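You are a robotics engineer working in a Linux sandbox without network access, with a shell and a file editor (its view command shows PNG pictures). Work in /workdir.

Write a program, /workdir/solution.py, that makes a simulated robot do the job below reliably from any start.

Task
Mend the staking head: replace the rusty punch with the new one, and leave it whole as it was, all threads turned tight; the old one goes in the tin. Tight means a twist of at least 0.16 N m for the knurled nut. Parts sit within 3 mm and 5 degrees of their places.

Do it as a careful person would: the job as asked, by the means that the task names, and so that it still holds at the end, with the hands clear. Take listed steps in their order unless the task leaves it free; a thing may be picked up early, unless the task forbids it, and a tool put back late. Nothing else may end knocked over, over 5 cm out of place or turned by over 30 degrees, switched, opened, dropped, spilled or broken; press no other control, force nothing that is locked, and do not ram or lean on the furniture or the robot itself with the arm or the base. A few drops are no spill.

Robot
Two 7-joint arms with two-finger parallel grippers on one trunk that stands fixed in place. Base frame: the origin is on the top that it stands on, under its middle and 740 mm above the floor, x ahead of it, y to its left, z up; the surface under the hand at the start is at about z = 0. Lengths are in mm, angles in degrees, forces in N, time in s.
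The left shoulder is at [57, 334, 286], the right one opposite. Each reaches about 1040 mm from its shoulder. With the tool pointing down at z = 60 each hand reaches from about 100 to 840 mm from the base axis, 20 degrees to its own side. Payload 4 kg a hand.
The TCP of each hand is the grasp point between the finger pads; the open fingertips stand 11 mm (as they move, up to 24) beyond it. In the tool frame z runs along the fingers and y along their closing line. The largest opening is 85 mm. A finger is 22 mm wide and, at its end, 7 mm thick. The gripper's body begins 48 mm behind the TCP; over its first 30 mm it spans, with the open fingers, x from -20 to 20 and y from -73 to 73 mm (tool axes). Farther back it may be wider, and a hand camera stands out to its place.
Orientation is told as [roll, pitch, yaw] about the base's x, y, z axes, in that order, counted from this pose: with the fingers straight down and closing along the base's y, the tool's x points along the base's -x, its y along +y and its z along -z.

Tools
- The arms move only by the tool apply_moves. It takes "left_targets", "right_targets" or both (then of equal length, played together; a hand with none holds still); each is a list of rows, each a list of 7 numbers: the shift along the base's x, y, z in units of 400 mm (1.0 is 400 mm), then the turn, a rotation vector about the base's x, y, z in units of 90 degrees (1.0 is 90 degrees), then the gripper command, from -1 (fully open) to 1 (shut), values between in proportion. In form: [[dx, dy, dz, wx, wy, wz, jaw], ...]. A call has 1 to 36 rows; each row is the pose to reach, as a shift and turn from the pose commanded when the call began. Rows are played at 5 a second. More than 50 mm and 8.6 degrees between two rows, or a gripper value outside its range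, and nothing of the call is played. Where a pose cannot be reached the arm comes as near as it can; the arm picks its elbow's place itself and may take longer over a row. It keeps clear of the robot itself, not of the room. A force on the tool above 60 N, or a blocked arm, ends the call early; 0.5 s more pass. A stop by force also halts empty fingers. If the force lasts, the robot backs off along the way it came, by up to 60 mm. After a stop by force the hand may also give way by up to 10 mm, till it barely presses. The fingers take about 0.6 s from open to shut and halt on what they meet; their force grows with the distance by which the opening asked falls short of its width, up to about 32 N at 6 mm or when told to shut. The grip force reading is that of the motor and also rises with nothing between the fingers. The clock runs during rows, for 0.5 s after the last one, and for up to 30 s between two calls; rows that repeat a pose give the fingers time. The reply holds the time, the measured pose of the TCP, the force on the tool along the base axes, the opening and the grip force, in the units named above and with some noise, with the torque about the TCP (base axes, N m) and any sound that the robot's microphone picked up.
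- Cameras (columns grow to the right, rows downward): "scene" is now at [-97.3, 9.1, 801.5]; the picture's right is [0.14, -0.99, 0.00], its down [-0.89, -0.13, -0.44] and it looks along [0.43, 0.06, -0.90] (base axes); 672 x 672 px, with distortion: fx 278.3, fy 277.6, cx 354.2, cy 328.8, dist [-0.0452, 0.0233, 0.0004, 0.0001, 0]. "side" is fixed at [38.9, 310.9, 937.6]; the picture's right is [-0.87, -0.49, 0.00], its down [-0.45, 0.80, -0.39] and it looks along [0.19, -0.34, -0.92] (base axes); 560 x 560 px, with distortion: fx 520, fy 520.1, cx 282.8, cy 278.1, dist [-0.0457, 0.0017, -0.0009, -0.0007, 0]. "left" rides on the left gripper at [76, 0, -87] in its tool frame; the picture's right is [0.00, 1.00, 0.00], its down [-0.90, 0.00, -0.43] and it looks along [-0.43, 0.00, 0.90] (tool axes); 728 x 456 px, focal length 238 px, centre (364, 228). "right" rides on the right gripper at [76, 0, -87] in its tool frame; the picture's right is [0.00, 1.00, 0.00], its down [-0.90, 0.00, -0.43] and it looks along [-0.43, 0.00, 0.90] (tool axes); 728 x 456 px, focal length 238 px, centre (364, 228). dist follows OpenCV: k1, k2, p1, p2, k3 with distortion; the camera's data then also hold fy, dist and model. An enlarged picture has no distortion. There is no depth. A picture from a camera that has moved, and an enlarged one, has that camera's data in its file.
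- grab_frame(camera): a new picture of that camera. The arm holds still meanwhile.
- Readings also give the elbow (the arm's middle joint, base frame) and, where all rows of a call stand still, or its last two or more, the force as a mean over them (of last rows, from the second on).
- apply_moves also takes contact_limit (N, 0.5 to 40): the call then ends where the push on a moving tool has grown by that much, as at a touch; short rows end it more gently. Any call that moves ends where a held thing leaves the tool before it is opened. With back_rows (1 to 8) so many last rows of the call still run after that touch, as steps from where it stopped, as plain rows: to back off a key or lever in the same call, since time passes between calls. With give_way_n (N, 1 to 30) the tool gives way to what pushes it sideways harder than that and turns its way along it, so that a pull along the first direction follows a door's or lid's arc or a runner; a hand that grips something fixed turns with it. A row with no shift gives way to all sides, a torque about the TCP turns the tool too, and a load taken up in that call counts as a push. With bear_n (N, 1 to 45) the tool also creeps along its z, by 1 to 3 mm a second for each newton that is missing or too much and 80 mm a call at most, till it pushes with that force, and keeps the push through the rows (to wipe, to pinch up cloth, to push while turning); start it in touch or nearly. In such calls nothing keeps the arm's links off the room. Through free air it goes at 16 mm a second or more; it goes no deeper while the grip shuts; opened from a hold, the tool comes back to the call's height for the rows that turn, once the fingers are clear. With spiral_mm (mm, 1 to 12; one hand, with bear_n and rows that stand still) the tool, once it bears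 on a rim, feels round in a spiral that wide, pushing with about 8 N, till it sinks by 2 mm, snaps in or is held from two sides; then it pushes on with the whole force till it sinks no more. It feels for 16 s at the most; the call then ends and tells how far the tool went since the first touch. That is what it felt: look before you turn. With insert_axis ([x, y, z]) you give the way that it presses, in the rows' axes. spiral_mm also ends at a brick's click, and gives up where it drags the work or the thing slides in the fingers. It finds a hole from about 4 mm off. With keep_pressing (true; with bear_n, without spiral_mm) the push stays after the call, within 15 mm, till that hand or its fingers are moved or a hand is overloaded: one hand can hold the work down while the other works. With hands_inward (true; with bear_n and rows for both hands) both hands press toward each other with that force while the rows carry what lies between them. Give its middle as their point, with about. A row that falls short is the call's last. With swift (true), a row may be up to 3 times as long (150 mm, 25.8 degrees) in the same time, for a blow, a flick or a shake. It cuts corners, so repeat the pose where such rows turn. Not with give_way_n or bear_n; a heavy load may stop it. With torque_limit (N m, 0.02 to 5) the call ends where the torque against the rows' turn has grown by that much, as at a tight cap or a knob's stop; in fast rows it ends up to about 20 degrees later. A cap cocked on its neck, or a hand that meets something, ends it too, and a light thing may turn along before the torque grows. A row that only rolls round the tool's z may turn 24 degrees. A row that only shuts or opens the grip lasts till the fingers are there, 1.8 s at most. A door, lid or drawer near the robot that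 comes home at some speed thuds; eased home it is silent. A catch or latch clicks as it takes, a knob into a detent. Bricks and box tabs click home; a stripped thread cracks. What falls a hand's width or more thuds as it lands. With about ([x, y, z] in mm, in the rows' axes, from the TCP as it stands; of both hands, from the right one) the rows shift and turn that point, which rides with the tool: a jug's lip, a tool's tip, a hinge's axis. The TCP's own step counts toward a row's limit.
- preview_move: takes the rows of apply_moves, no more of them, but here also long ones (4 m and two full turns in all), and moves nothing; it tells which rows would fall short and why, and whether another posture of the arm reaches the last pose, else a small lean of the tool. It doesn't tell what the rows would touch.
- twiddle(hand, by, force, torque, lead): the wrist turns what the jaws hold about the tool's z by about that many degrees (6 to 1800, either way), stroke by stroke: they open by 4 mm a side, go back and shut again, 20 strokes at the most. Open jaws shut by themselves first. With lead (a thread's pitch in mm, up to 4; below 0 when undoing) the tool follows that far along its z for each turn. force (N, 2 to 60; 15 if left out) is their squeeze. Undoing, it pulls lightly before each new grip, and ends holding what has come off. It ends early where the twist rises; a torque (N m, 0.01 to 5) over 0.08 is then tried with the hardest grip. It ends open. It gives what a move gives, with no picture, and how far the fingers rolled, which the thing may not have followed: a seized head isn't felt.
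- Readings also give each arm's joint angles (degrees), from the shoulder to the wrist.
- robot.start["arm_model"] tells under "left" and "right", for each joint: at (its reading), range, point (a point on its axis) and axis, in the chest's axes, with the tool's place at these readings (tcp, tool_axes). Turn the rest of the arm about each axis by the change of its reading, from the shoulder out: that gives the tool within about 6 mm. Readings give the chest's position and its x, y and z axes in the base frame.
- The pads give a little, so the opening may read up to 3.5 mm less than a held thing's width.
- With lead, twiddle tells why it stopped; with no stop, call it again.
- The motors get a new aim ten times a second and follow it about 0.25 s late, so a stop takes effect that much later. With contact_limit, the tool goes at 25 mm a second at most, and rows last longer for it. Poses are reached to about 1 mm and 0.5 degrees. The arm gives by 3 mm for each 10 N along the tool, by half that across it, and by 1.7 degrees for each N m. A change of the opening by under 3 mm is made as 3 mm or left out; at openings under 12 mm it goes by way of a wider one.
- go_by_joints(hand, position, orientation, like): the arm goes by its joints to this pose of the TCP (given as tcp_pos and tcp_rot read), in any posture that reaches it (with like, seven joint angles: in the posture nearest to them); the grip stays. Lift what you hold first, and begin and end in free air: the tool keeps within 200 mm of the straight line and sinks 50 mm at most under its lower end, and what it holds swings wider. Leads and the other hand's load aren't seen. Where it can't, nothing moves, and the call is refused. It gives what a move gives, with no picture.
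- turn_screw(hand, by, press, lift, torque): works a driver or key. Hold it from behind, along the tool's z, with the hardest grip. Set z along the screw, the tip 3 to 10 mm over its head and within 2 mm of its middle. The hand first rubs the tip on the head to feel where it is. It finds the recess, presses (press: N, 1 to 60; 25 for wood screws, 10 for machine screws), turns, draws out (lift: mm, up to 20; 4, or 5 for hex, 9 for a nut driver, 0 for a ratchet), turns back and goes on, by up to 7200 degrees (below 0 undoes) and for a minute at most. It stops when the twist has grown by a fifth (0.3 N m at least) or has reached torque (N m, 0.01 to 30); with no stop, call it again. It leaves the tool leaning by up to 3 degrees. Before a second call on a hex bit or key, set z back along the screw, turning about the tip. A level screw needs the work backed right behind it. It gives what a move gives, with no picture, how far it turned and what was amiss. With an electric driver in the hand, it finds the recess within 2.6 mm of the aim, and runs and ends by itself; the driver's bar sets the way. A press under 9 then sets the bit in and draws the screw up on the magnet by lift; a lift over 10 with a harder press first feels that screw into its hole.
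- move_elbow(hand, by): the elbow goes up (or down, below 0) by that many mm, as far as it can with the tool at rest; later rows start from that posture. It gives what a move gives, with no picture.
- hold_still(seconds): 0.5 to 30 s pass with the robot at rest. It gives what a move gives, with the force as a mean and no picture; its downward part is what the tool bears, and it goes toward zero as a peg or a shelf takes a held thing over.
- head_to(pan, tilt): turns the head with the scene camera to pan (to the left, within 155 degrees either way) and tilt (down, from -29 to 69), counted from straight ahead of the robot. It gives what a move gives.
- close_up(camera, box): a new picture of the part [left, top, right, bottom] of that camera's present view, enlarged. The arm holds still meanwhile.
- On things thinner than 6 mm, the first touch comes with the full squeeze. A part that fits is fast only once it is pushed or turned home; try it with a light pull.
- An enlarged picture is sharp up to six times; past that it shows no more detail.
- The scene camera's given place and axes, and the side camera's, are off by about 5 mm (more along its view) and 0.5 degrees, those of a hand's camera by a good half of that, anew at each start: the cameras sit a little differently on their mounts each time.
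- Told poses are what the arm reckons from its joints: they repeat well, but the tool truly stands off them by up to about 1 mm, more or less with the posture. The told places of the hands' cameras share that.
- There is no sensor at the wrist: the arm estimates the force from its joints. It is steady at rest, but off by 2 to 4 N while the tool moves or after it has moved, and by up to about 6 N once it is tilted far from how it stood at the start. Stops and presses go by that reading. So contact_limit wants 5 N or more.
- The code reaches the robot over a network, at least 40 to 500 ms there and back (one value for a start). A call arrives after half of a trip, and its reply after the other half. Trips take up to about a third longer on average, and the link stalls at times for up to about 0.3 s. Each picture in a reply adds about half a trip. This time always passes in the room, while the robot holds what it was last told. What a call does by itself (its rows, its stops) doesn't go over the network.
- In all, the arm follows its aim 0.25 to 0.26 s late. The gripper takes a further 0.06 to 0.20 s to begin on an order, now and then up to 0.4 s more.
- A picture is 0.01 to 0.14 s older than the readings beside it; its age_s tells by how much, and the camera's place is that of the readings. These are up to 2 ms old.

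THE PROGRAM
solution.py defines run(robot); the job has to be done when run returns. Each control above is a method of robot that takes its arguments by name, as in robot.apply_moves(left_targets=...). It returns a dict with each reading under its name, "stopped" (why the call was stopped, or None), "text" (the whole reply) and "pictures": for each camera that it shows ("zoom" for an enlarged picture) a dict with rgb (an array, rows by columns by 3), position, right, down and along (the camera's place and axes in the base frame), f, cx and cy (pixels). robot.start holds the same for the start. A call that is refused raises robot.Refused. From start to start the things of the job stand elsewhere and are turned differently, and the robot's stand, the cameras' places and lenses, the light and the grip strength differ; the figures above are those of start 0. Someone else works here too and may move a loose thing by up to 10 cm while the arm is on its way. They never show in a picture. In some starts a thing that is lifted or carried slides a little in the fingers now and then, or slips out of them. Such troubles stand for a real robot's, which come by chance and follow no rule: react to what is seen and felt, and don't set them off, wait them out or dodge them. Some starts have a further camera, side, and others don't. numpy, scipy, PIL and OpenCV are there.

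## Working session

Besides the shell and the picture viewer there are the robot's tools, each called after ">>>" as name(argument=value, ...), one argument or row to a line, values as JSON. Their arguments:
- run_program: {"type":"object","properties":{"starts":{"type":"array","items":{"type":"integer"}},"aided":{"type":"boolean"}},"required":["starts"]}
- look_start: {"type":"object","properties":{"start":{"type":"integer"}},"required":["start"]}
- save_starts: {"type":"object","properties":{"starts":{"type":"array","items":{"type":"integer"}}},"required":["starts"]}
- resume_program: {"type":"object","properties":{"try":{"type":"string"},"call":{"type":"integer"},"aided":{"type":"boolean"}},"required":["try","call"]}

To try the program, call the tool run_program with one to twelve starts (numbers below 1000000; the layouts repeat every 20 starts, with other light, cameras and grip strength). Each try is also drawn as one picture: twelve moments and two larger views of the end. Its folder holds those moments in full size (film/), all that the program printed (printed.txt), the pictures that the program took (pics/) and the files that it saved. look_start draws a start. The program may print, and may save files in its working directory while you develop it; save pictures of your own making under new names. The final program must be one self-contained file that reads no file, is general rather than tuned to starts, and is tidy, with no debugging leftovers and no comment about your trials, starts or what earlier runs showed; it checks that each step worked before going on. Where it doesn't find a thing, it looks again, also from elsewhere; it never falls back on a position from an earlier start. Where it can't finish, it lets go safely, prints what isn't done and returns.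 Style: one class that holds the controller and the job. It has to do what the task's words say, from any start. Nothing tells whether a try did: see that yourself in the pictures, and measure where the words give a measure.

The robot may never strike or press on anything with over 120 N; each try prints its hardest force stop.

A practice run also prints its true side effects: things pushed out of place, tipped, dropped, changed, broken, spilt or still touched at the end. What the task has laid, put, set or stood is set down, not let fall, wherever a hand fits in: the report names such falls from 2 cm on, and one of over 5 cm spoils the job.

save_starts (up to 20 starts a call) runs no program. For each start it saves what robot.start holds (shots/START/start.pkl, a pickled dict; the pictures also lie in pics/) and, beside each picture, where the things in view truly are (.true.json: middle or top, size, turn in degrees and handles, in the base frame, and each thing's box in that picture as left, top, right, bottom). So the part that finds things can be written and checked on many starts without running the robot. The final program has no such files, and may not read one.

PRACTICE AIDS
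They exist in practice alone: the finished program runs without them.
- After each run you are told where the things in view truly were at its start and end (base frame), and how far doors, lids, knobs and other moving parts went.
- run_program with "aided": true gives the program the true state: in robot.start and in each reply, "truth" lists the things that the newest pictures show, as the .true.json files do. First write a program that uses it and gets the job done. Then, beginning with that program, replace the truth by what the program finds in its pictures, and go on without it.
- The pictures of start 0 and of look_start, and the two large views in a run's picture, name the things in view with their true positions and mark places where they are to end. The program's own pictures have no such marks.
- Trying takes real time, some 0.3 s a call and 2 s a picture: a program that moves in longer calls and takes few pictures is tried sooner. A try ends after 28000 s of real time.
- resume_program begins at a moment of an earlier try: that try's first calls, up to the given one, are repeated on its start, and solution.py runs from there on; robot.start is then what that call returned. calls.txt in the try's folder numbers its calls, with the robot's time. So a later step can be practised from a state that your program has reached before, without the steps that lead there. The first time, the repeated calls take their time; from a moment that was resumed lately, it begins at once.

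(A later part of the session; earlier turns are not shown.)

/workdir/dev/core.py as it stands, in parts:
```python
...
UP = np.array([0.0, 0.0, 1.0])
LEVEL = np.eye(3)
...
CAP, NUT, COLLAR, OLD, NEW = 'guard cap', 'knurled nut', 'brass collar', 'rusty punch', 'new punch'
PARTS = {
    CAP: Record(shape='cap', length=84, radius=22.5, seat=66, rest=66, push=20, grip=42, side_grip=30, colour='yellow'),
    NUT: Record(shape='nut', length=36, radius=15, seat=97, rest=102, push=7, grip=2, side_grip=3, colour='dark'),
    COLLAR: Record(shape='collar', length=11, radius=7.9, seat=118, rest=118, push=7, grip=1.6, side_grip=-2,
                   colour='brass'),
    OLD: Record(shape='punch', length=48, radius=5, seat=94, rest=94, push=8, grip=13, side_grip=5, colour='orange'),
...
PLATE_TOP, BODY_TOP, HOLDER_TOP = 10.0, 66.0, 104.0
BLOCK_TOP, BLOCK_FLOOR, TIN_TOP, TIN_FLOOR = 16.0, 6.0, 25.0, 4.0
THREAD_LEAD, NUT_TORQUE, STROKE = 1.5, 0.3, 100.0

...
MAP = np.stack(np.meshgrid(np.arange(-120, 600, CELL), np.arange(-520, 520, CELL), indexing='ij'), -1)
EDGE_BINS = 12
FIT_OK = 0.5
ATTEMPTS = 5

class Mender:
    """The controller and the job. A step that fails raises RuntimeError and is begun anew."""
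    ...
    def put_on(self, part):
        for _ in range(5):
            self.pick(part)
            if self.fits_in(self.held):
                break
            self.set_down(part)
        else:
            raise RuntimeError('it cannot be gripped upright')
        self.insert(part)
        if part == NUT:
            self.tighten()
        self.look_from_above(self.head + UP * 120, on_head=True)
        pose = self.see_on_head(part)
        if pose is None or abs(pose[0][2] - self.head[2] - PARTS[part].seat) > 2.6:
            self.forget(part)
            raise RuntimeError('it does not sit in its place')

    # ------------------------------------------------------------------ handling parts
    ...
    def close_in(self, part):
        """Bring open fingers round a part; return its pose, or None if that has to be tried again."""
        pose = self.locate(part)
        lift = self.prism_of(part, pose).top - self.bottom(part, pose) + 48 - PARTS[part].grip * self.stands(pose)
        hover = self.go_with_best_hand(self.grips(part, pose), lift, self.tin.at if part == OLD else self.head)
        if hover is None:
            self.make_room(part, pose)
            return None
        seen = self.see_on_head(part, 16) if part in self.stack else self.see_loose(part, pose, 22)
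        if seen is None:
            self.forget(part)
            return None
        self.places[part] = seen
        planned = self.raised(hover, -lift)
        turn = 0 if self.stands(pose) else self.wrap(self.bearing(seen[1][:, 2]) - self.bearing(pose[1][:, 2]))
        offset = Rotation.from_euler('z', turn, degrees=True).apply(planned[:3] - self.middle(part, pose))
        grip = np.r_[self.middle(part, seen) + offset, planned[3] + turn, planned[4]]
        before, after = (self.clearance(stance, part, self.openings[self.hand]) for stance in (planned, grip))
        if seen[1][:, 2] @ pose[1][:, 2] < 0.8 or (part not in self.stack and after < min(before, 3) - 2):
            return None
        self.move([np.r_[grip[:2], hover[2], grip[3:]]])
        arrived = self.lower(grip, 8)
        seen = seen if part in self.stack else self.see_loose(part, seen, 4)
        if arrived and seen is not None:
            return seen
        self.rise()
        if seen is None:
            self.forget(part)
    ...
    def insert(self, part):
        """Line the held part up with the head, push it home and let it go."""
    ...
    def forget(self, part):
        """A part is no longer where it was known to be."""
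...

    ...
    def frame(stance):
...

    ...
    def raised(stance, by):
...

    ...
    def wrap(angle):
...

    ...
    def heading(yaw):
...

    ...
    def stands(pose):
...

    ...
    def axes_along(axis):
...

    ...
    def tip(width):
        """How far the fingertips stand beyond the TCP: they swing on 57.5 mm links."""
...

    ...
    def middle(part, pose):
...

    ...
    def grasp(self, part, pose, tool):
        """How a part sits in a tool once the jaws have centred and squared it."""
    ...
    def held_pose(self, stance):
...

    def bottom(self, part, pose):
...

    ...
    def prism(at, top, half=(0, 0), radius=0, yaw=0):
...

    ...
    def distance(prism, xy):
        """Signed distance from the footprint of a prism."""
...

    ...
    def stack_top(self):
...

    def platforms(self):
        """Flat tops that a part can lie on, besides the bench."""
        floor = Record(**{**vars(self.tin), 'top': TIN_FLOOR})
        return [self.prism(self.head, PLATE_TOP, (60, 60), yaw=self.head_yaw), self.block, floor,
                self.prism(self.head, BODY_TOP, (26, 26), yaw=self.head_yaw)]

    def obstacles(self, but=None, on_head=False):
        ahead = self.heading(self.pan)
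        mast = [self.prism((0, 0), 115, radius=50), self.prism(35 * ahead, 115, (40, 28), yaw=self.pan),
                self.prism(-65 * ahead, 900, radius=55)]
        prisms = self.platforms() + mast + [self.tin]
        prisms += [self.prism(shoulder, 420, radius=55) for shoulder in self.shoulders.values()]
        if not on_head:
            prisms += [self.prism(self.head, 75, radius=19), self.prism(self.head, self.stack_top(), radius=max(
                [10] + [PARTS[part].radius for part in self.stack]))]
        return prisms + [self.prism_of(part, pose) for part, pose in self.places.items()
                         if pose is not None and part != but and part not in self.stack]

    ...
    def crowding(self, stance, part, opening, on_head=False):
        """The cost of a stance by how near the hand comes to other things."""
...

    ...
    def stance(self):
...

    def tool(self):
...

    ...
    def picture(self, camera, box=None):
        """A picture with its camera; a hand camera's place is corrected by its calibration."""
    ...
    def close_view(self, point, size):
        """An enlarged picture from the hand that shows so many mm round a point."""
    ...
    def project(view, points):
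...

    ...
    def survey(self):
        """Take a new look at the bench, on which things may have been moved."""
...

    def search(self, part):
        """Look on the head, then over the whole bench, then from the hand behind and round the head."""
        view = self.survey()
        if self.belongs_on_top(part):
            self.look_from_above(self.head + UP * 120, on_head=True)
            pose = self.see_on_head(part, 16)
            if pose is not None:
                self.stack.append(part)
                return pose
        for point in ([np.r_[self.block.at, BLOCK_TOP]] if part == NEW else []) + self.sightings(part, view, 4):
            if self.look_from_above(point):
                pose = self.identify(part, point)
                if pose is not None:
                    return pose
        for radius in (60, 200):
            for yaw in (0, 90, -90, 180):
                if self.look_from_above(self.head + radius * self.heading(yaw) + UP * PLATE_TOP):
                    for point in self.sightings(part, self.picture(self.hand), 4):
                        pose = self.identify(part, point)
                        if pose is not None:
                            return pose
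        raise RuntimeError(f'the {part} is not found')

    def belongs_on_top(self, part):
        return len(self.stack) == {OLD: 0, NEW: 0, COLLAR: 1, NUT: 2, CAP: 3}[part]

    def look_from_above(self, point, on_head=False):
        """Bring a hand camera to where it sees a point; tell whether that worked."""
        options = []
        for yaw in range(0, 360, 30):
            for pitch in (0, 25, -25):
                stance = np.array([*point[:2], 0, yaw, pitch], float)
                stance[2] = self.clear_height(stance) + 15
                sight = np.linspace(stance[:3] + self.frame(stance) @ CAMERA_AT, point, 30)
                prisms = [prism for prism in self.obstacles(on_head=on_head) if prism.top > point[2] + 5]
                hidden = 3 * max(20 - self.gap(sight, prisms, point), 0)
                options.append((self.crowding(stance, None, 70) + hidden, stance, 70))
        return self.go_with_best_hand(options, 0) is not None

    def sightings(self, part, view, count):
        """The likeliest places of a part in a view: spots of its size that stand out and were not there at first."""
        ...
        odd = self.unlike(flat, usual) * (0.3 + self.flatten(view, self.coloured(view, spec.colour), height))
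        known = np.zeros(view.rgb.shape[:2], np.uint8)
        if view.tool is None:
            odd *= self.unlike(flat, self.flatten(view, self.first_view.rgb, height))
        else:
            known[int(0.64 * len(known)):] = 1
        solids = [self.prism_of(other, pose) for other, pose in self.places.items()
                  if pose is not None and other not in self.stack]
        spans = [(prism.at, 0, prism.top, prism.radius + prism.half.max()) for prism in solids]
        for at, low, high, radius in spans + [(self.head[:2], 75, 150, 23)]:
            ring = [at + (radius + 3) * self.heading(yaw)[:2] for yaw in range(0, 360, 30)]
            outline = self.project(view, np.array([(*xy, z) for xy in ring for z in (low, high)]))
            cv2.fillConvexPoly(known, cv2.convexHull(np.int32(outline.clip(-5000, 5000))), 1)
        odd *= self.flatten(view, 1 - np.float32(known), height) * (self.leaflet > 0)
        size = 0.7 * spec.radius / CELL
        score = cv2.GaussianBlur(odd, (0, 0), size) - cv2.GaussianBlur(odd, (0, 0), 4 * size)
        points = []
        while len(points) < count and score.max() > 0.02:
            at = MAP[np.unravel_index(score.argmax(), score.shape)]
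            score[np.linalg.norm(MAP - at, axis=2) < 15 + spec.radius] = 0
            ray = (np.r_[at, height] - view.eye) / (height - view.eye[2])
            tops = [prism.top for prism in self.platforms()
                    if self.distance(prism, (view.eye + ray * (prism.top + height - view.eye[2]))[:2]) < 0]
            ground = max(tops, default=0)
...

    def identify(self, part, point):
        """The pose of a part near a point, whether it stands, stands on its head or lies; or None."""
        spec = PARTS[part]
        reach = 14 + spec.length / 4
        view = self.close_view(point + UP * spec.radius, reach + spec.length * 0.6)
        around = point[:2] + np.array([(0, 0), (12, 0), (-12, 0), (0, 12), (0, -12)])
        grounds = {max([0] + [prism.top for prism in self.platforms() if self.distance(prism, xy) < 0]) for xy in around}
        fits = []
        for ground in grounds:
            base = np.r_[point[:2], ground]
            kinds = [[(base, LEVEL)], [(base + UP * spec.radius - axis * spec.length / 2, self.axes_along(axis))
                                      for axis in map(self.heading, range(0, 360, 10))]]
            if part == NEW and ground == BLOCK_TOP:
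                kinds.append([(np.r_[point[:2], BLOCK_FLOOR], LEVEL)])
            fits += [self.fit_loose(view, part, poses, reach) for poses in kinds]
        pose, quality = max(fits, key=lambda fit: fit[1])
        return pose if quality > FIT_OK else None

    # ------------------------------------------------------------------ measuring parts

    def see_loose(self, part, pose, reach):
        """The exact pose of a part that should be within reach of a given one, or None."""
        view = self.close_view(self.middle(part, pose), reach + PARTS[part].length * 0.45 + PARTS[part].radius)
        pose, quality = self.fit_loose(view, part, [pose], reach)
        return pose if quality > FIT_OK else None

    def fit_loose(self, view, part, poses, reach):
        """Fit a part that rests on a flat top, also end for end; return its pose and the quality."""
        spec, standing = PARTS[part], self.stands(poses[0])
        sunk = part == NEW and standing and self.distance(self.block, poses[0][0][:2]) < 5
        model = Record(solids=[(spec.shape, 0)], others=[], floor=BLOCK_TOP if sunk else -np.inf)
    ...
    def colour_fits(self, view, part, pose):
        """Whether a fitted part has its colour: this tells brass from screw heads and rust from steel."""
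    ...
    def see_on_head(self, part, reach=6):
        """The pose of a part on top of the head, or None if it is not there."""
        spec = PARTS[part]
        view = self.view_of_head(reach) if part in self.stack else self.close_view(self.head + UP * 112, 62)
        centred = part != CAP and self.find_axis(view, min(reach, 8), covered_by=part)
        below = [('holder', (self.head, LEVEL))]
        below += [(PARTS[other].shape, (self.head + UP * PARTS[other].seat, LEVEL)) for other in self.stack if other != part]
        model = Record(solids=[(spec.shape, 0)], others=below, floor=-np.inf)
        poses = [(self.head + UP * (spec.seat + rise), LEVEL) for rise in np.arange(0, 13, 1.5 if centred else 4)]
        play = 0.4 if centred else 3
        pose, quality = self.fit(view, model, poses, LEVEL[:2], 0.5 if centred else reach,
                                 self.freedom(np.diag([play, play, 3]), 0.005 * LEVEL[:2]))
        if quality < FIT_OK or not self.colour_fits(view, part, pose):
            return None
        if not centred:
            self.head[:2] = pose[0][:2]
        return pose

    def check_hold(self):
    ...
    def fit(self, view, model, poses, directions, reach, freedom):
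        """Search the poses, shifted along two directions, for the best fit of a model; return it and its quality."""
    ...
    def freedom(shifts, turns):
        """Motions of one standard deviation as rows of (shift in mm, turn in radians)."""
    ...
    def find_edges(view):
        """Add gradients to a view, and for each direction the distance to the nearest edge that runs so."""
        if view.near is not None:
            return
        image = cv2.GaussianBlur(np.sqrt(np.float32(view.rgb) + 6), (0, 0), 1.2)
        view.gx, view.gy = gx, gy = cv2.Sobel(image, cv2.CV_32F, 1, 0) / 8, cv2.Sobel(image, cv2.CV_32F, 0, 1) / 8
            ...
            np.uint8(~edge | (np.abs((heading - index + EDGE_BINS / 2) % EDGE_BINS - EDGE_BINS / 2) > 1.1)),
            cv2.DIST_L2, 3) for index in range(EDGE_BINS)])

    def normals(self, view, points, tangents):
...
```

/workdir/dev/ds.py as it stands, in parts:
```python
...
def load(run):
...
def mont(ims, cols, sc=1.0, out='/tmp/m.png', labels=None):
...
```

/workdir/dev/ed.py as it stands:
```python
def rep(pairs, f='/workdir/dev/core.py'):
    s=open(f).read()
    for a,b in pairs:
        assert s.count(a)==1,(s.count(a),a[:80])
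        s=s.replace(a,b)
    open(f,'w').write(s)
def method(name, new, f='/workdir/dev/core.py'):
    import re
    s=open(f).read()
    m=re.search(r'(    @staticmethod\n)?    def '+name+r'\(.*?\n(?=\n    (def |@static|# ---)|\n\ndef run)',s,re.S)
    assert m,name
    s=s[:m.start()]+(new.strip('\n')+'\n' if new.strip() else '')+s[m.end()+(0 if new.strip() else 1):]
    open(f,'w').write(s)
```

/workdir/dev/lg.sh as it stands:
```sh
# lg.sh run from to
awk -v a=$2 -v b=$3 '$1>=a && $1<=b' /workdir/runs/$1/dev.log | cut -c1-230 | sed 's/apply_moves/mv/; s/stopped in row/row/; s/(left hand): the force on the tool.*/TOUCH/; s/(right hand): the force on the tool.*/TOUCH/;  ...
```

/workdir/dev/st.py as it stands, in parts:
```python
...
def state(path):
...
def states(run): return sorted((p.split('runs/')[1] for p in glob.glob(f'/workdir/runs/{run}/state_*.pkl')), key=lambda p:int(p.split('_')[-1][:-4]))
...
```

View /tmp/m.png

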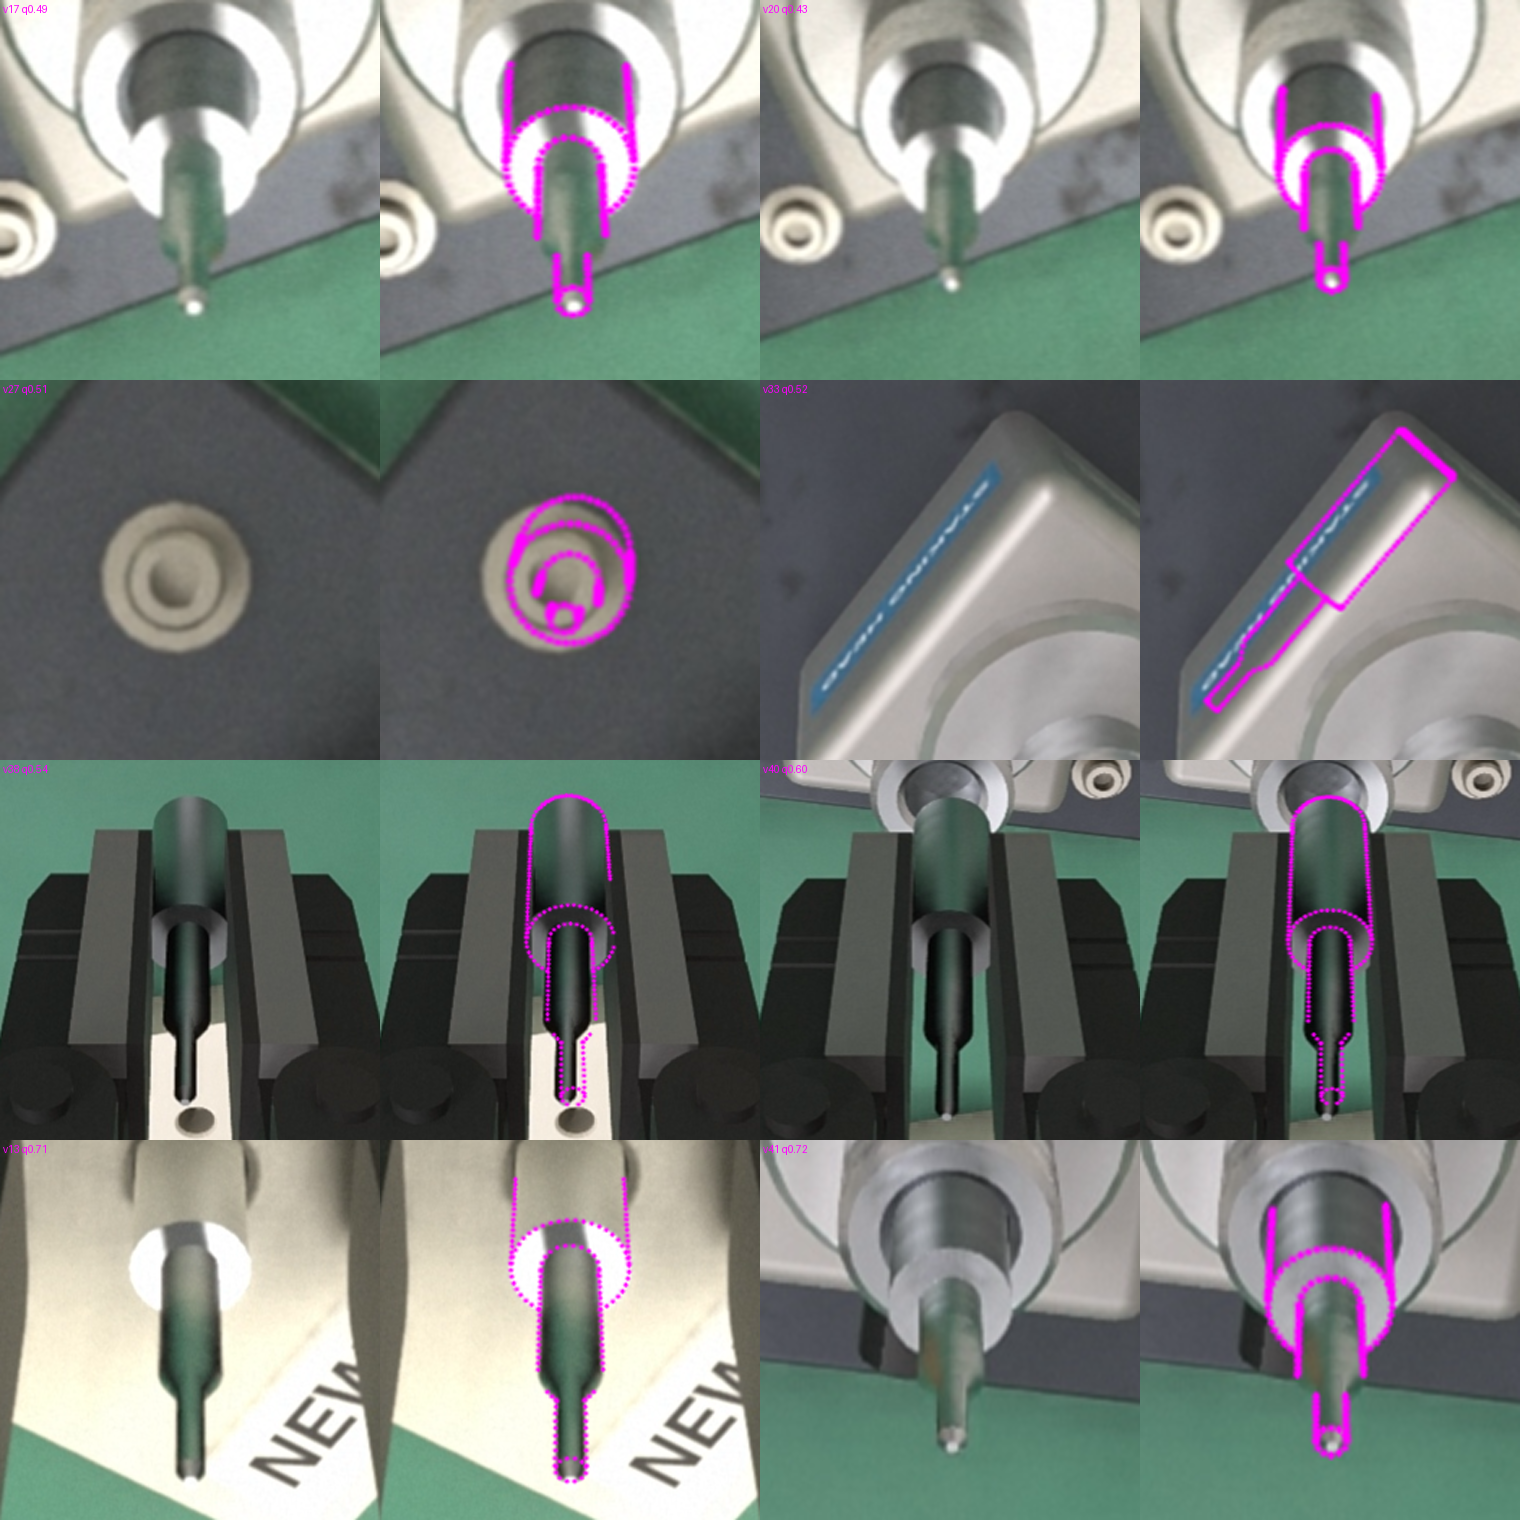

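```bash
cd /workdir/dev; cat > hs.py <<'E'
# in-hand estimates against the truth
from st import *
import re
L={'guard cap':84,'knurled nut':36,'brass collar':11,'rusty punch':48,'new punch':48}
for r in sys.argv[1:]:
    lines=open(f'/workdir/runs/{r}/dev.log').read().split('\n'); st=None
    for i,l in enumerate(lines):
        m=re.search(r'(apply_moves|twiddle|hold_still) (\[.*?\])',l)
        if m: st=np.array(eval(m.group(2)))
        m=re.search(r'hold (.*?) \[(.*?)\] pitch (\S+) (SLID)? ?\((.*)\)',l)
        if m:
            t=eval(m.group(5)); est=np.array(m.group(2).split(),float); R=Mender.frame(st); p=np.radians(float(m.group(3)))
            mid=est+L[m.group(1)]/2*np.array([np.sin(p),0,-np.cos(p)]); true=(np.array(t[0])-st[:3])@R; q=[x.split('q ')[1][:4] for x in lines[i-2:i]]
            if m.group(4) or np.abs(true-mid)[[0,2]].max()>2.2 or t[2]>2: print(r,l.split()[0],m.group(1),'est',mid.round(1),'true',true.round(1),'pitch',m.group(3),'tilt',t[2],q,m.group(4) or '')
E
python3 hs.py $(cd ../runs; ls -d 018* 020*)
```

```text
020_start13 108 rusty punch est [ 0.3  0.  12.2] true [-0.4  0.1 15. ] pitch 0.3 tilt 0 ['0.62', '0.71'] 
020_start14 108 rusty punch est [-7.9  0.  23.7] true [-0.2 -1.1 13.3] pitch -5.4 tilt 1 ['0.46', '0.59'] SLID
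020_start16 106 rusty punch est [-4.6 -0.2 19.8] true [-1.3 -0.2 14.1] pitch -0.1 tilt 3 ['0.42', '0.60'] SLID
020_start16 147 brass collar est [-0.2  0.  21.6] true [-0.2 -1.  22. ] pitch 0.6 tilt 0 ['0.27', '0.74'] SLID
020_start18 73 knurled nut est [0.6 0.  7.5] true [-2.1 -0.3  9.5] pitch 0.1 tilt 0 ['0.87', '0.89'] 
020_start3 88 brass collar est [ 0.8  0.  21. ] true [-1.1 -0.3 23.3] pitch -0.2 tilt 0 ['0.59', '0.68'] 
020_start6 73 knurled nut est [0.8 0.  9. ] true [ 0.9 -0.5 10.1] pitch 0.0 tilt 0 ['0.24', '0.89'] SLID
020_start6 108 rusty punch est [-2.9 -0.2 17.6] true [-1.  -0.1 14.7] pitch -1.0 tilt 1 ['0.52', '0.64'] SLID
020_start8 90 brass collar est [ 0.9  0.1 20.5] true [-2.3  0.1 23.1] pitch 0.2 tilt 2 ['0.58', '0.66'] 
```

```bash
cd /workdir/dev; sh lg.sh 020_start8 80 92 | cut -c1-170; sh lg.sh 020_start3 79 89| cut -c1-170;  sh lg.sh 020_start18 66 75| cut -c1-170; sh lg.sh 020_start14 97 110| cut -c1-170; sh lg.sh 020_start16 138 155 | cut -c1-170
```

```text
80 t199 r mv [269.7,-2.2,203.9,-119.9,0.2] w 50.0 F [-0.8,-0.6,1.1]   
81 t200 r mv [271.5,-2.1,204.1,-120.3,-0.1] w 32.0 F [-0.7,0.4,-0.2]   
82 t200 r   fit v12 ['holder','punch'] n 1 reach 8 at [270.7,-2.7,1.4] axis [0,0,1.0] moved [-0.1,0.1,1.4] q 0.72 0.3s
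82 t200 r   fit v12 ['collar'] n 9 reach 0.5 at [270.9,-1.9,120.3] axis [0,1.0] moved [0.3,0.8,0.9] q 0.79 0.1s
83 t202 r mv [270.5,-2.3,204.1,-119.8,-0.1] w 32.0 F [-0.1,0.1,0.5]   
84 t206 r mv [270.7,-2.4,145.5,-120.3,0.3] w 32.0 F [-0.3,-1.3,1.1] {'cl': 8}  
85 t207 r mv [270.9,-2.0,145.7,-120.3,0.3] w 16.0 F [0.3,-1.7,0.9]   
86 t209 r mv [270.8,-1.7,175.4,-120.3,0.3] w 16.0 F [0.9,-0.6,-0.3] {'cl': 25}  
88 t213 r mv [300.4,-150.4,190.2,-19.7,0.0] w 15.6 F [-0.9,-0.2,-0.5]   
89 t215 r mv [300,-150.4,50.1,-20.3,0.5] w 15.6 F [1.3,1.6,2.2]   
90 t215 r   fit v13 ['collar'] n 1 reach 0.3 at [299.1,-149.8,24.6] axis [0,-0.01,1.0] moved [-0.4,0.2,-0.8] q 0.58 0.2s
90 t215 r   fit v13 ['collar'] n 13 reach 12 at [300.9,-150.4,22.2] axis [-0.01,0,1.0] moved [1.4,-0.4,-3.2] q 0.66 0.4s
90 t215 r hold brass collar [ 0.9  0.1 26. ] pitch 0.2  ([302.0,-151.0,27.0],-25.0,2)
91 t216 r mv [301.0,-150.5,46.4,-19.8,-0.1] w 15.6 F [0.1,0.5,0.7]   
92 t219 r mv [301.4,-150.1,28.6,-19.9,0.3] w 15.6 F [0,0.7,0.6] {'cl': 6} row 13 TOUCH
79 t199 r mv [230,74.1,204.0,-120.1,0.0] w 31.9 F [-0.1,0.3,0.2]   
80 t199 r   fit v12 ['holder','punch'] n 1 reach 8 at [230.2,74.0,1.4] axis [0,0,1.0] moved [0.2,0,1.4] q 0.65 0.3s
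80 t199 r   fit v12 ['collar'] n 9 reach 0.5 at [230.6,74.8,121.3] axis [0,0,1.0] moved [0.4,0.9,1.9] q 0.78 0.1s
81 t200 r mv [231.0,75.3,203.8,-120.1,0.0] w 31.9 F [0.3,0.1,0.4]   
82 t204 r mv [230.2,74.0,146.9,-119.6,-0.1] w 31.9 F [-0.4,-0.7,-1.5] {'cl': 8}  
83 t205 r mv [230.2,74.0,147.1,-119.6,-0.1] w 16.0 F [-0.4,-0.6,-1.1]   
84 t207 r mv [230.2,74.0,175.7,-119.6,0.0] w 16.0 F [0.1,0.6,-0.8] {'cl': 25}  
86 t210 r mv [329.2,-170.4,190.3,-140.2,-0.3] w 16.0 F [-1.0,-0.1,-2.1]   
87 t212 r mv [329.0,-170.6,50.3,-140.1,0.1] w 16.0 F [-0.7,0.5,0.3]   
88 t212 r   fit v13 ['collar'] n 1 reach 0.3 at [329.8,-170.1,24.2] axis [0,-0.01,1.0] moved [-0.1,-0.1,-0.9] q 0.59 0.2s
88 t212 r   fit v13 ['collar'] n 13 reach 12 at [328.6,-171.1,22.5] axis [0,0,1.0] moved [-1.2,-1.0,-2.7] q 0.68 0.3s
88 t212 r hold brass collar [ 0.8 -0.  26.5] pitch -0.2  ([328.0,-171.0,27.0],79.0,0)
89 t213 r mv [330.4,-170.2,46.6,-139.6,0.1] w 16.0 F [0.1,0.1,0.3]   
66 t192 r mv [287.7,-94.7,129.1,175.0,0.2] w 29.5 F [0.4,-2.5,0.2]   
67 t196 r mv [287.9,-94.4,130.3,-84.8,-0.1] w 29.5 F [0.3,-1.1,-1.5] {'torque_limit': 0.42}  
68 t199 r mv [288.5,-94.8,138.0,-84.9,-0.1] w 29.5 F [0.4,0,-2.5] {'cl': 6}  
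69 t202 r mv [288.1,-94.4,174.8,-84.9,-0.2] w 29.5 F [0.4,-0.1,-1.3] {'cl': 25}  
71 t205 r mv [329.5,49.2,189.2,-120.2,0.2] w 29.5 F [-0.9,0.7,-2.0]   
72 t207 r mv [329.3,49.6,49.5,-120.1,0.3] w 29.5 F [-0.1,0.6,-1.6]   
73 t207 r   fit v10 ['nut'] n 1 reach 0.3 at [329.4,49.7,24.5] axis [0,1.0] moved [-0.1,-0.2,-1.0] q 0.87 0.2s
73 t207 r   fit v10 ['nut'] n 13 reach 12 at [329.2,49.3,24.1] axis [0,0,1.0] moved [-0.3,-0.6,-1.3] q 0.89 0.4s
73 t207 r hold knurled nut [ 0.6  0.  25.5] pitch 0.1  ([328.0,48.0,40.0],-50,0)
74 t209 r mv [330.6,49.7,45.5,-119.8,-0.2] w 29.5 F [1.4,0.9,-1.7]   
75 t213 r mv [329.7,48.8,28.0,-119.8,0.3] w 29.5 F [-0.2,0.3,-0.6] {'cl': 6} row 13 TOUCH
97 t270 r mv [264.8,36.8,216.3,-120,0.0] w 31.6 F [-0.1,-1.0,1.3]   
98 t272 r mv [265.3,35.2,217.2,-120,0.1] w 27.6 F [0.6,-0.1,0.6]   
99 t272 r   fit v15 ['holder'] n 1 reach 8 at [265.1,35.9,1.1] axis [0,0,1.0] moved [0.2,-0.1,1.1] q 0.82 0.2s
99 t272 r   fit v15 ['punch'] n 9 reach 0.5 at [265.2,36.0,95.1] axis [0,0,1.0] moved [0.2,0.1,-0.0] q 0.73 0.1s
100 t274 r mv [265.2,36.1,217.3,-120,0.1] w 27.6 F [0.9,-0.8,0.8]   
101 t280 r mv [264.7,36.2,131.4,-120.1,-0.4] w 27.6 F [1.7,0.4,2.4] {'cl': 8}  
102 t282 r mv [265.1,36.5,131.9,-120.1,-0.3] w 10.0 F [2.4,-0.4,3.5]   
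103 t284 r mv [265.3,36.1,148.0,-120.1,-0.1] w 10.0 F [1.8,1.5,-0.9] {'cl': 25}  
105 t288 r mv [181.9,295.1,201.0,-159.9,-0.5] w 10.0 F [3.0,-0.3,1.1]   
106 t290 r mv [183.7,295.1,100.3,-159.9,-0.5] w 10.0 F [0.5,0.3,0.7]   
108 t290 r   fit v17 ['punch'] n 1 reach 0.3 at [183.5,295.5,64.4] axis [0,0,1.0] moved [0.2,0.4,-0.5] q 0.46 0.2s
108 t290 r   fit v17 ['punch'] n 13 reach 12 at [177.6,293.2,53.7] axis [-0.08,-0.03,1.0] moved [-5.7,-2.0,-11.3] q 0.59 0.3s
108 t290 r hold rusty punch [-5.6 -0.  47.6] pitch -5.4 SLID ([183.0,296.0,87.0],-77.0,1)
109 t293 r mv [191.4,298.4,71.5,-160.3,-5.6] w 10.0 F [1.1,-0.7,0.5]   
110 t297 r mv [190.8,298.6,42.5,-159.8,-5.0] w 10.0 F [1.5,0.4,3.2] {'cl': 6}  
138 t328 r   fit v26 ['collar'] n 1 reach 22 at [309.8,-70.4,1.5] axis [0,0,1.0] moved [0.2,-0.1,0.1] q 0.89 0.2s
139 t330 r mv [310.5,-70,86.3,-134.8,0.2] w 31.9 F [0.3,0,1.3]   
140 t334 r mv [309.8,-70,27.7,-135.3,0.2] w 31.9 F [0.9,0.5,0.3] {'cl': 8}  
141 t334 r   fit v27 ['collar'] n 1 reach 4 at [309.6,-70.6,1.8] axis [0,0,1.0] moved [-0.2,-0.2,0.2] q 0.87 0.2s
142 t336 r mv [309.7,-70.1,27.6,-135.3,0.3] w 16.1 F [0.9,0.2,0.3]   
143 t338 r mv [309.7,-70.2,43.6,-135.3,0.0] w 16.1 F [-0.2,1.6,-2.8] {'cl': 25}  
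145 t341 r mv [136.1,80,189.6,-100,0.4] w 16.1 F [0.3,1.2,-0.5]   
146 t342 r mv [136.0,79.8,191.0,-100.1,0.5] w 16.1 F [-0.3,1.8,-0.7]   
147 t342 r   fit v28 ['collar'] n 1 reach 0.3 at [135.5,78.7,165.2] axis [0,0,1.0] moved [0,-0.5,-0.5] q 0.27 0.2s
147 t342 r   fit v28 ['collar'] n 13 reach 12 at [135.6,79.6,164.6] axis [0,0,1.0] moved [0.1,0.4,-1.1] q 0.74 0.4s
147 t342 r hold brass collar [-0.3  0.  27.1] pitch 0.6 SLID ([135.0,80,169.0],-30,0)
148 t342 r   fit v29 ['holder','punch'] n 1 reach 8 at [141.3,111.1,1.5] axis [0,0,1.0] moved [-0.3,0,1.5] q 0.75 0.3s
149 t346 r mv [141.6,111.3,176.5,-100.1,0.5] w 16.1 F [-0.8,1.9,1.6]   
150 t346 r   fit v30 ['collar'] n 1 reach 0.3 at [141.4,111.0,149.9] axis [0,0,1.0] moved [0,0,0.0] q 0.75 0.2s
150 t346 r   fit v30 ['collar'] n 13 reach 12 at [141.4,111.0,149.9] axis [0,0,1.0] moved [0,0.1,0.1] q 0.74 0.4s
150 t346 r hold brass collar [-0.3  0.  27. ] pitch 0.5  ([141.0,111.0,154.0],-30,0)
151 t352 r mv [141.1,111.5,145.6,-100.1,0.5] w 16.1 F [-0.2,-1.9,1.0] {'cl': 7} row 20 TOUCH
152 t353 r mv [141.2,111.5,145.6,-100.1,0.5] w 31.6 F [-0.1,-1.7,0.2]   
154 t355 r mv [141.4,110.6,204.1,-89.7,0.0] w 31.6 F [-0.5,1.9,0.0]   
155 t357 r mv [141.4,111.8,203.9,-89.7,0.0] w 70.8 F [0.2,1.8,0.4]   
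```

```bash
cd /workdir/dev; cat > hv.py <<'E'
# offline: on-head fits, present and absent
from st import *
from multiprocessing import Pool
def V(run):
    out=[]
    for d in pickle.load(open(f'/workdir/runs/{run}/views.pkl','rb')):
        v=Record(**d); v.rgb=cv2.imdecode(v.rgb,1); v.near=None; out.append(v)
    return out
def job(run):
    m=Mender.__new__(Mender); res=[]
    for v in V(run):
        F=getattr(v,'fits',[])
        if not F or F[0]['model']['solids'][0][0]!='holder': continue
        on=[s for s,_ in F[0]['model']['solids']][1:]; head=F[0]['pose'][0]
        if len(F)==2: res.append((run,v.k,'true',F[1]['model']['solids'][0][0],F[1]['q'],F[1]['pose'][0]-head)); on.append(F[1]['model']['solids'][0][0])
        if len(on)>2: continue
        order=[OLD,COLLAR,NUT]; part=order[len(on)]; spec=PARTS[part]
        below=[('holder',(head,LEVEL))]+[(PARTS[o].shape,(head+UP*PARTS[o].seat,LEVEL)) for o in order[:len(on)]]
        poses=[(head+UP*(spec.seat+r),LEVEL) for r in np.arange(0,13,1.5)]
        p,q=m.fit(v,Record(solids=[(spec.shape,0)],others=below,floor=-np.inf),poses,LEVEL[:2],0.5,m.freedom(np.diag([.4,.4,3]),0.005*LEVEL[:2]))
        res.append((run,v.k,'absent',spec.shape,q,p[0]-head))
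    return res
if __name__=='__main__':
    R=sum(Pool(4).map(job,sys.argv[1:]),[]); seat={'punch':94,'collar':118,'nut':97}
    for kind in ('true','absent'):
        for s in seat:
            r=[x for x in R if x[2]==kind and x[3]==s]; q=np.sort([x[4] for x in r]); dz=np.array([x[5][2]-seat[s] for x in r])
            print(kind,s,len(r),'q',q[:4].round(2),np.median(q).round(2),q[-4:].round(2),'dz',np.sort(dz)[[0,1,len(dz)//2,-2,-1]].round(1))
E
nproc; python3 hv.py $(cd ../runs; ls -d 018* 020* 023*) 2>&1 | grep -v -i "warn\|return"
```

```text
2
true punch 38 q [0.2  0.43 0.46 0.49] 0.7 [0.78 0.8  0.8  0.83] dz [-0.5 -0.5  0.1  2.1 10.7]
true collar 32 q [0.16 0.75 0.75 0.77] 0.81 [0.87 0.87 0.89 0.89] dz [-0.1 -0.1  0.2  1.6  1.9]
true nut 34 q [0.1  0.13 0.14 0.8 ] 0.9 [0.94 0.94 0.95 0.95] dz [ 0.7  0.8  1.4 12.  12.1]
absent punch 17 q [0.14 0.14 0.16 0.16] 0.19 [0.26 0.38 0.39 0.55] dz [-0.3 -0.2  3.1  9.4  9.8]
absent collar 53 q [0.05 0.07 0.07 0.07] 0.15 [0.24 0.24 0.25 0.59] dz [-1.7 -1.5  0.   9.4 10.4]
absent nut 47 q [0.07 0.07 0.07 0.07] 0.12 [0.16 0.17 0.17 0.17] dz [-0.8 -0.6  1.6 12.3 12.3]
```

```bash
cd /workdir/dev; cat > /tmp/e.py <<'E'
import sys; sys.path.insert(0,'/workdir/dev')
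from ed import *
method('check_hold','''
    def check_hold(self):
        """See how the part sits in the fingers; tell whether it has slid."""
        part, spec = self.held.part, PARTS[self.held.part]
        view = self.close_view(self.middle(part, self.held_pose(self.stance())), 12 + spec.length * 0.4 + spec.radius)
        origin, axes = view.tool
        pose, has_slid = self.fit_held(view, spec, (origin + axes @ self.held.pose[0], axes @ self.held.pose[1]))
        self.held = self.grasp(part, pose, view.tool)
        return has_slid

    def fit_held(self, view, spec, expected):
        """Fit a held part where it should be, and where its weight may have drawn and turned it."""
        x, y, z = view.tool[1].T
        across = np.cross(y, UP)
        model = Record(solids=[(spec.shape, 0)], others=[], floor=-np.inf)
        kept, kept_quality = self.fit(view, model, [expected], [x, z], 0.3,
                                      self.freedom([0.3 * x, 0.3 * y, 0.3 * z], [0.01 * x, 0.004 * y]))
        pivot = view.tool[0] + z * (self.tip(view.width) - 6)
        turned = [(pivot + turn @ (expected[0] - pivot) - 5 * UP, turn @ expected[1])
                  for turn in Rotation.from_rotvec(np.outer(np.arange(-30, 31, 5), y), degrees=True).as_matrix()]
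        slid, slid_quality = self.fit(view, model, turned, [0.3 * across, UP], 8,
                                      self.freedom([0.6 * across, 0.3 * y, 2 * UP], [0.01 * x, 0.03 * y]))
        has_slid = slid_quality > max(kept_quality + 0.1, FIT_OK - 0.1)
        return slid if has_slid else kept, has_slid
''')
E
python3 /tmp/e.py; cat > hh.py <<'E'
# offline: in-hand fits with pretended slides
from hv import *
def job(run):
    m=Mender.__new__(Mender); res=[]; rng=np.random.default_rng(1)
    for v in V(run):
        F=getattr(v,'fits',[])
        if len(F)!=2 or len(F[1]['poses'])!=13: continue
        shape=F[0]['model']['solids'][0][0]; spec=[s for s in PARTS.values() if s.shape==shape][0]; exp=F[0]['poses'][0]
        if ONLY and shape!=ONLY: continue
        old=shape=='punch' and not any(s=='holder' for w in V0[run][v.k-2:v.k+1] for f in w for s,_ in f)
        qs=[]; fit=m.fit
        def f(*a): r=Mender.fit(m,*a); qs.append(r[1]); return r
        m.fit=f
        p0,s0=m.fit_held(v,spec,exp); y=v.tool[1][:,1]; ac=np.cross(y,UP); out=[]
        for dz,dx,ang in ((2,0,0),(4,1,0),(8,-1,4)):
            T=Rotation.from_rotvec(y*ang,degrees=True).as_matrix(); pv=v.tool[0]+v.tool[1][:,2]*18
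            p,s=m.fit_held(v,spec,(pv+T@(p0[0]-pv)+UP*dz+ac*dx,T@p0[1])); out.append([(p[0]-p0[0])@ac,(p[0]-p0[0])[2]])
        res.append((run,v.k,'old' if old else shape,s0,qs[0],qs[1],(p0[0]-exp[0])@ac,(p0[0]-exp[0])[2],np.array(out)))
    return res
ONLY=sys.argv[1] if sys.argv[1]!='all' else None
V0={r:[[f['model']['solids'] for f in d.get('fits',[])] for d in pickle.load(open(f'/workdir/runs/{r}/views.pkl','rb'))] for r in sys.argv[2:]}
if __name__=='__main__':
    R=sum(Pool(2).map(job,sys.argv[2:]),[])
    for s in ('cap','nut','collar','punch','old'):
        r=[x for x in R if x[2]==s]
        if not r: continue
        E=np.abs(np.array([x[8] for x in r]))
        print(s,len(r),'kept q',np.percentile([x[4] for x in r],[0,10,50]).round(2),'bad x>1.2',(E[:,:,0]>1.2).sum(0),'bad z>2.5',(E[:,:,1]>2.5).sum(0),'max',E.max(0).round(1).tolist())
        for x in r:
            if x[3]: print('   slid',x[0],x[1],np.round(x[4:8],2))
E
time python3 hh.py all $(cd ../runs; ls -d 020* 023*) 2>&1 | grep -v -i "warn\|return"
```

```text
cap 34 kept q [0.8  0.82 0.84] bad x>1.2 [0 0 0] bad z>2.5 [0 0 0] max [[0.3, 0.7], [0.2, 0.3], [0.4, 0.4]]
nut 34 kept q [0.25 0.85 0.88] bad x>1.2 [0 0 0] bad z>2.5 [0 0 0] max [[0.4, 0.7], [0.7, 0.5], [0.7, 0.5]]
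   slid 020_start6 10 [ 0.25  0.9  -1.79 -2.23]
collar 34 kept q [0.23 0.6  0.71] bad x>1.2 [1 1 1] bad z>2.5 [0 0 0] max [[1.4, 1.8], [1.5, 1.8], [1.3, 1.6]]
   slid 020_start16 28 [ 0.28  0.74 -0.35 -1.15]
   slid 020_start6 13 [ 0.23  0.74 -0.23 -1.38]
   slid 020_start8 13 [ 0.57  0.69  1.53 -3.22]
punch 26 kept q [0.61 0.66 0.74] bad x>1.2 [0 0 0] bad z>2.5 [0 1 2] max [[0.8, 1.7], [0.9, 3.7], [1.1, 4.4]]
old 12 kept q [0.4  0.54 0.61] bad x>1.2 [2 2 0] bad z>2.5 [1 1 0] max [[1.6, 2.6], [1.6, 2.6], [1.2, 1.9]]
   slid 020_start13 17 [ 0.58  0.68  1.69 -3.55]
   slid 020_start16 17 [ 0.4   0.59  2.71 -4.59]
real	1m46.478s
user	3m16.477s
sys	0m2.725s
```

```bash
cd /workdir/dev; cat > /tmp/e.py <<'E'
import sys; sys.path.insert(0,'/workdir/dev')
from ed import *
method('search','''
    def search(self, part):
        """Look on the head from two sides, then over the bench; a poor match counts only once nothing better shows."""
        view, yaw = self.survey(), None
        for _ in range(2 * self.belongs_on_top(part)):
            self.look_from_above(self.head + UP * 120, on_head=True, not_from=yaw)
            yaw, pose = self.stance()[3], self.see_on_head(part, 16)
            if pose is not None:
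                self.stack.append(part)
                return pose
        pose, quality = None, FIT_OK
        for count, point in enumerate(self.candidates(part, view)):
            pose, quality = max((pose, quality), self.identify(part, point), key=lambda fit: fit[1])
            if pose is not None and quality > FIT_SURE - 0.025 * count:
                break
        if pose is None:
            raise RuntimeError(f'the {part} is not found')
        return pose

    def candidates(self, part, view):
        """Places where a part may be, from the head's view and then from the hand's; each is brought into sight."""
        for point in self.sightings(part, view, 4) + [np.r_[self.block.at, BLOCK_TOP]] * (part == NEW):
            if self.look_from_above(point):
                yield point
        for radius, yaw in product((60, 200), (0, 90, -90, 180)):
            if self.look_from_above(self.head + radius * self.heading(yaw) + UP * PLATE_TOP):
                yield from self.sightings(part, self.picture(self.hand), 4)
''')
method('identify','''
    def identify(self, part, point):
        """The best pose of a part near a point, whether it stands, stands on its head or lies, and its quality."""
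        spec = PARTS[part]
        reach = 14 + spec.length / 4
        view = self.close_view(point + UP * spec.radius, reach + spec.length * 0.6)
        fits = [(None, 0)]
        for ground in {0} | {prism.top for prism in self.platforms() if self.distance(prism, point[:2]) < 15}:
            base = view.eye + (point + UP * spec.radius - view.eye) * (
                (ground + spec.radius - view.eye[2]) / (point[2] + spec.radius - view.eye[2])) - UP * spec.radius
            lying = [(base + UP * spec.radius - axis * spec.length / 2, self.axes_along(axis))
                     for axis in map(self.heading, range(0, 360, 10))]
            kinds = [[(base, LEVEL)], lying]
            if part == NEW and ground == BLOCK_TOP:
                kinds.append([(np.r_[base[:2], BLOCK_FLOOR], LEVEL)])
            for poses in kinds:
                pose, quality = self.fit_loose(view, part, poses, reach)
                doubts = sum(np.linalg.norm(miss[:2] - self.middle(part, pose)[:2]) < 25 for miss in self.misses)
                fits.append((pose, quality * self.could_rest(part, pose) - 0.06 * doubts))
        return max(fits, key=lambda fit: fit[1])

    def could_rest(self, part, pose):
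        """Whether a part has something under it and is not inside another thing."""
        xy, low = self.middle(part, pose)[:2], self.bottom(part, pose)
        if part == NEW and self.stands(pose) and self.distance(self.block, xy) < -5:
            return low > BLOCK_FLOOR - 3.5
        carried = low < 3.5 or any(abs(low - prism.top) < 3.5 for prism in self.platforms() if self.distance(prism, xy) < 5)
        return carried and all(self.distance(prism, xy) > -3 for prism in self.obstacles(part)
                               if prism.top > low + 2.5 and prism is not self.tin)
''')
method('platforms','''
    def platforms(self):
        """Flat tops that a part can lie on, besides the bench."""
        floor = Record(**{**vars(self.tin), 'top': TIN_FLOOR})
        return [self.prism(self.head, PLATE_TOP, (60, 60), yaw=self.head_yaw), self.block, floor]

    def head_fittings(self):
        """The body of the head and the screws in its plate."""
        screws = [self.head + 61 * self.heading(self.head_yaw + turn) for turn in range(45, 360, 90)]
        return [self.prism(self.head, BODY_TOP, (26, 26), yaw=self.head_yaw)] + [
            self.prism(at, PLATE_TOP + 5, radius=7) for at in screws]
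''')
rep([("""        prisms = self.platforms() + mast + [self.tin]
""","""        prisms = self.platforms() + self.head_fittings() + mast + [self.tin]
"""),
("FIT_OK = 0.5\n","FIT_OK, FIT_SURE = 0.5, 0.68\n"),
("""    def look_from_above(self, point, on_head=False):""","""    def look_from_above(self, point, on_head=False, not_from=None):"""),
("""                options.append((self.crowding(stance, None, 70) + hidden, stance, 70))
""","""                repeated = 150 * (not_from is not None and abs(self.wrap(yaw - not_from)) < 80)
                options.append((self.crowding(stance, None, 70) + hidden + repeated, stance, 70))
"""),
("""        spans = [(prism.at, 0, prism.top, prism.radius + prism.half.max()) for prism in solids]
        for at, low, high, radius in spans + [(self.head[:2], 75, 150, 23)]:
""","""        spans = [(prism.at, 0, prism.top, prism.radius + prism.half.max()) for prism in solids + self.head_fittings()]
        for at, low, high, radius in spans + [(self.head[:2], BODY_TOP, self.stack_top(), 19)]:
"""),
("""* (self.leaflet > 0)
""","""* (self.leaflet > 0)
        odd /= 1 + (np.linalg.norm(MAP - self.head[:2], axis=2) / 400) ** 2
"""),
("""            cv2.DIST_L2, 3) for index in range(EDGE_BINS)])
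""","""            cv2.DIST_L2, 3) for index in range(EDGE_BINS)]).clip(0, 100)
"""),
("""        if quality < FIT_OK or not self.colour_fits(view, part, pose):
            return None
        if not centred:
            self.head[:2] = pose[0][:2]
        return pose
""","""        if quality < FIT_OK - 0.16 * centred or not self.colour_fits(view, part, pose):
            return None
        if not centred:
            self.head[:2] = pose[0][:2]
        rise = pose[0][2] - self.head[2] - spec.seat
        return self.head + UP * (spec.seat + rise * (rise > SEAT_PLAY)), LEVEL
"""),
("""        if pose is None or abs(pose[0][2] - self.head[2] - PARTS[part].seat) > 2.6:""","""        if pose is None or pose[0][2] - self.head[2] > PARTS[part].seat + SEAT_PLAY:"""),
("""THREAD_LEAD, NUT_TORQUE""","""SEAT_PLAY = 2.6
THREAD_LEAD, NUT_TORQUE"""),
("""        if seen is None:
            self.forget(part)
            return None
        self.places[part] = seen
        planned = self.raised(hover, -lift)
""","""        planned = self.raised(hover, -lift)
        if seen is None:
            self.misses.append(planned)
            self.forget(part)
            return None
        self.places[part] = seen
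"""),
("""        self.forget(part)
        self.held = grasp
""","""        self.forget(part)
        self.held, self.misses = grasp, []
"""),
])
E
python3 /tmp/e.py; cat > /tmp/t.py <<'E'
import sys; sys.path.insert(0,'/workdir/dev')
from hv import *
ims=[]
for run,k in (('020_start6',36),('023_start8',26)):
    m=state(states('020_start'+run[-1])[3]); v=V(run)[k-1]; im=v.rgb.copy()
    for p in m.head_fittings()[1:]:
        for z in (10,15):
            for u in m.project(v,np.array([np.r_[p.at,z]+7*m.heading(a) for a in range(0,360,45)])): cv2.circle(im,(int(u[0]),int(u[1])),0,(255,0,255),-1)
    c=m.project(v,m.head); ims.append(cv2.resize(cv2.getRectSubPix(im,(200,200),tuple(map(float,c))),None,fx=3.5,fy=3.5))
mont(ims,2)
E
python3 /tmp/t.py; python3 - <<'E'
import re,glob
for f in sorted(glob.glob('/workdir/runs/020*/dev.log')):
    L=open(f).read().split('\n'); o=[]
    for i,l in enumerate(L):
        if "['nut'] n 9" in l:
            z=lambda s: eval(re.search(r'at (\[.*?\])',s).group(1))[2]
            o.append(round(z(l)-z(L[i-1])-97,1))
    print(o,end=' ')
E
```

```text
[1.7, 0.8] [1.6, 1.0] [1.1, 1.3] [1.3, 1.0] [1.1, 1.8] [1.2, 1.6] [1.6, 12.1, 0.8] [1.8, 1.2] [1.4, 1.3] [0.9] [1.2] [1.3, 1.5] 
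```

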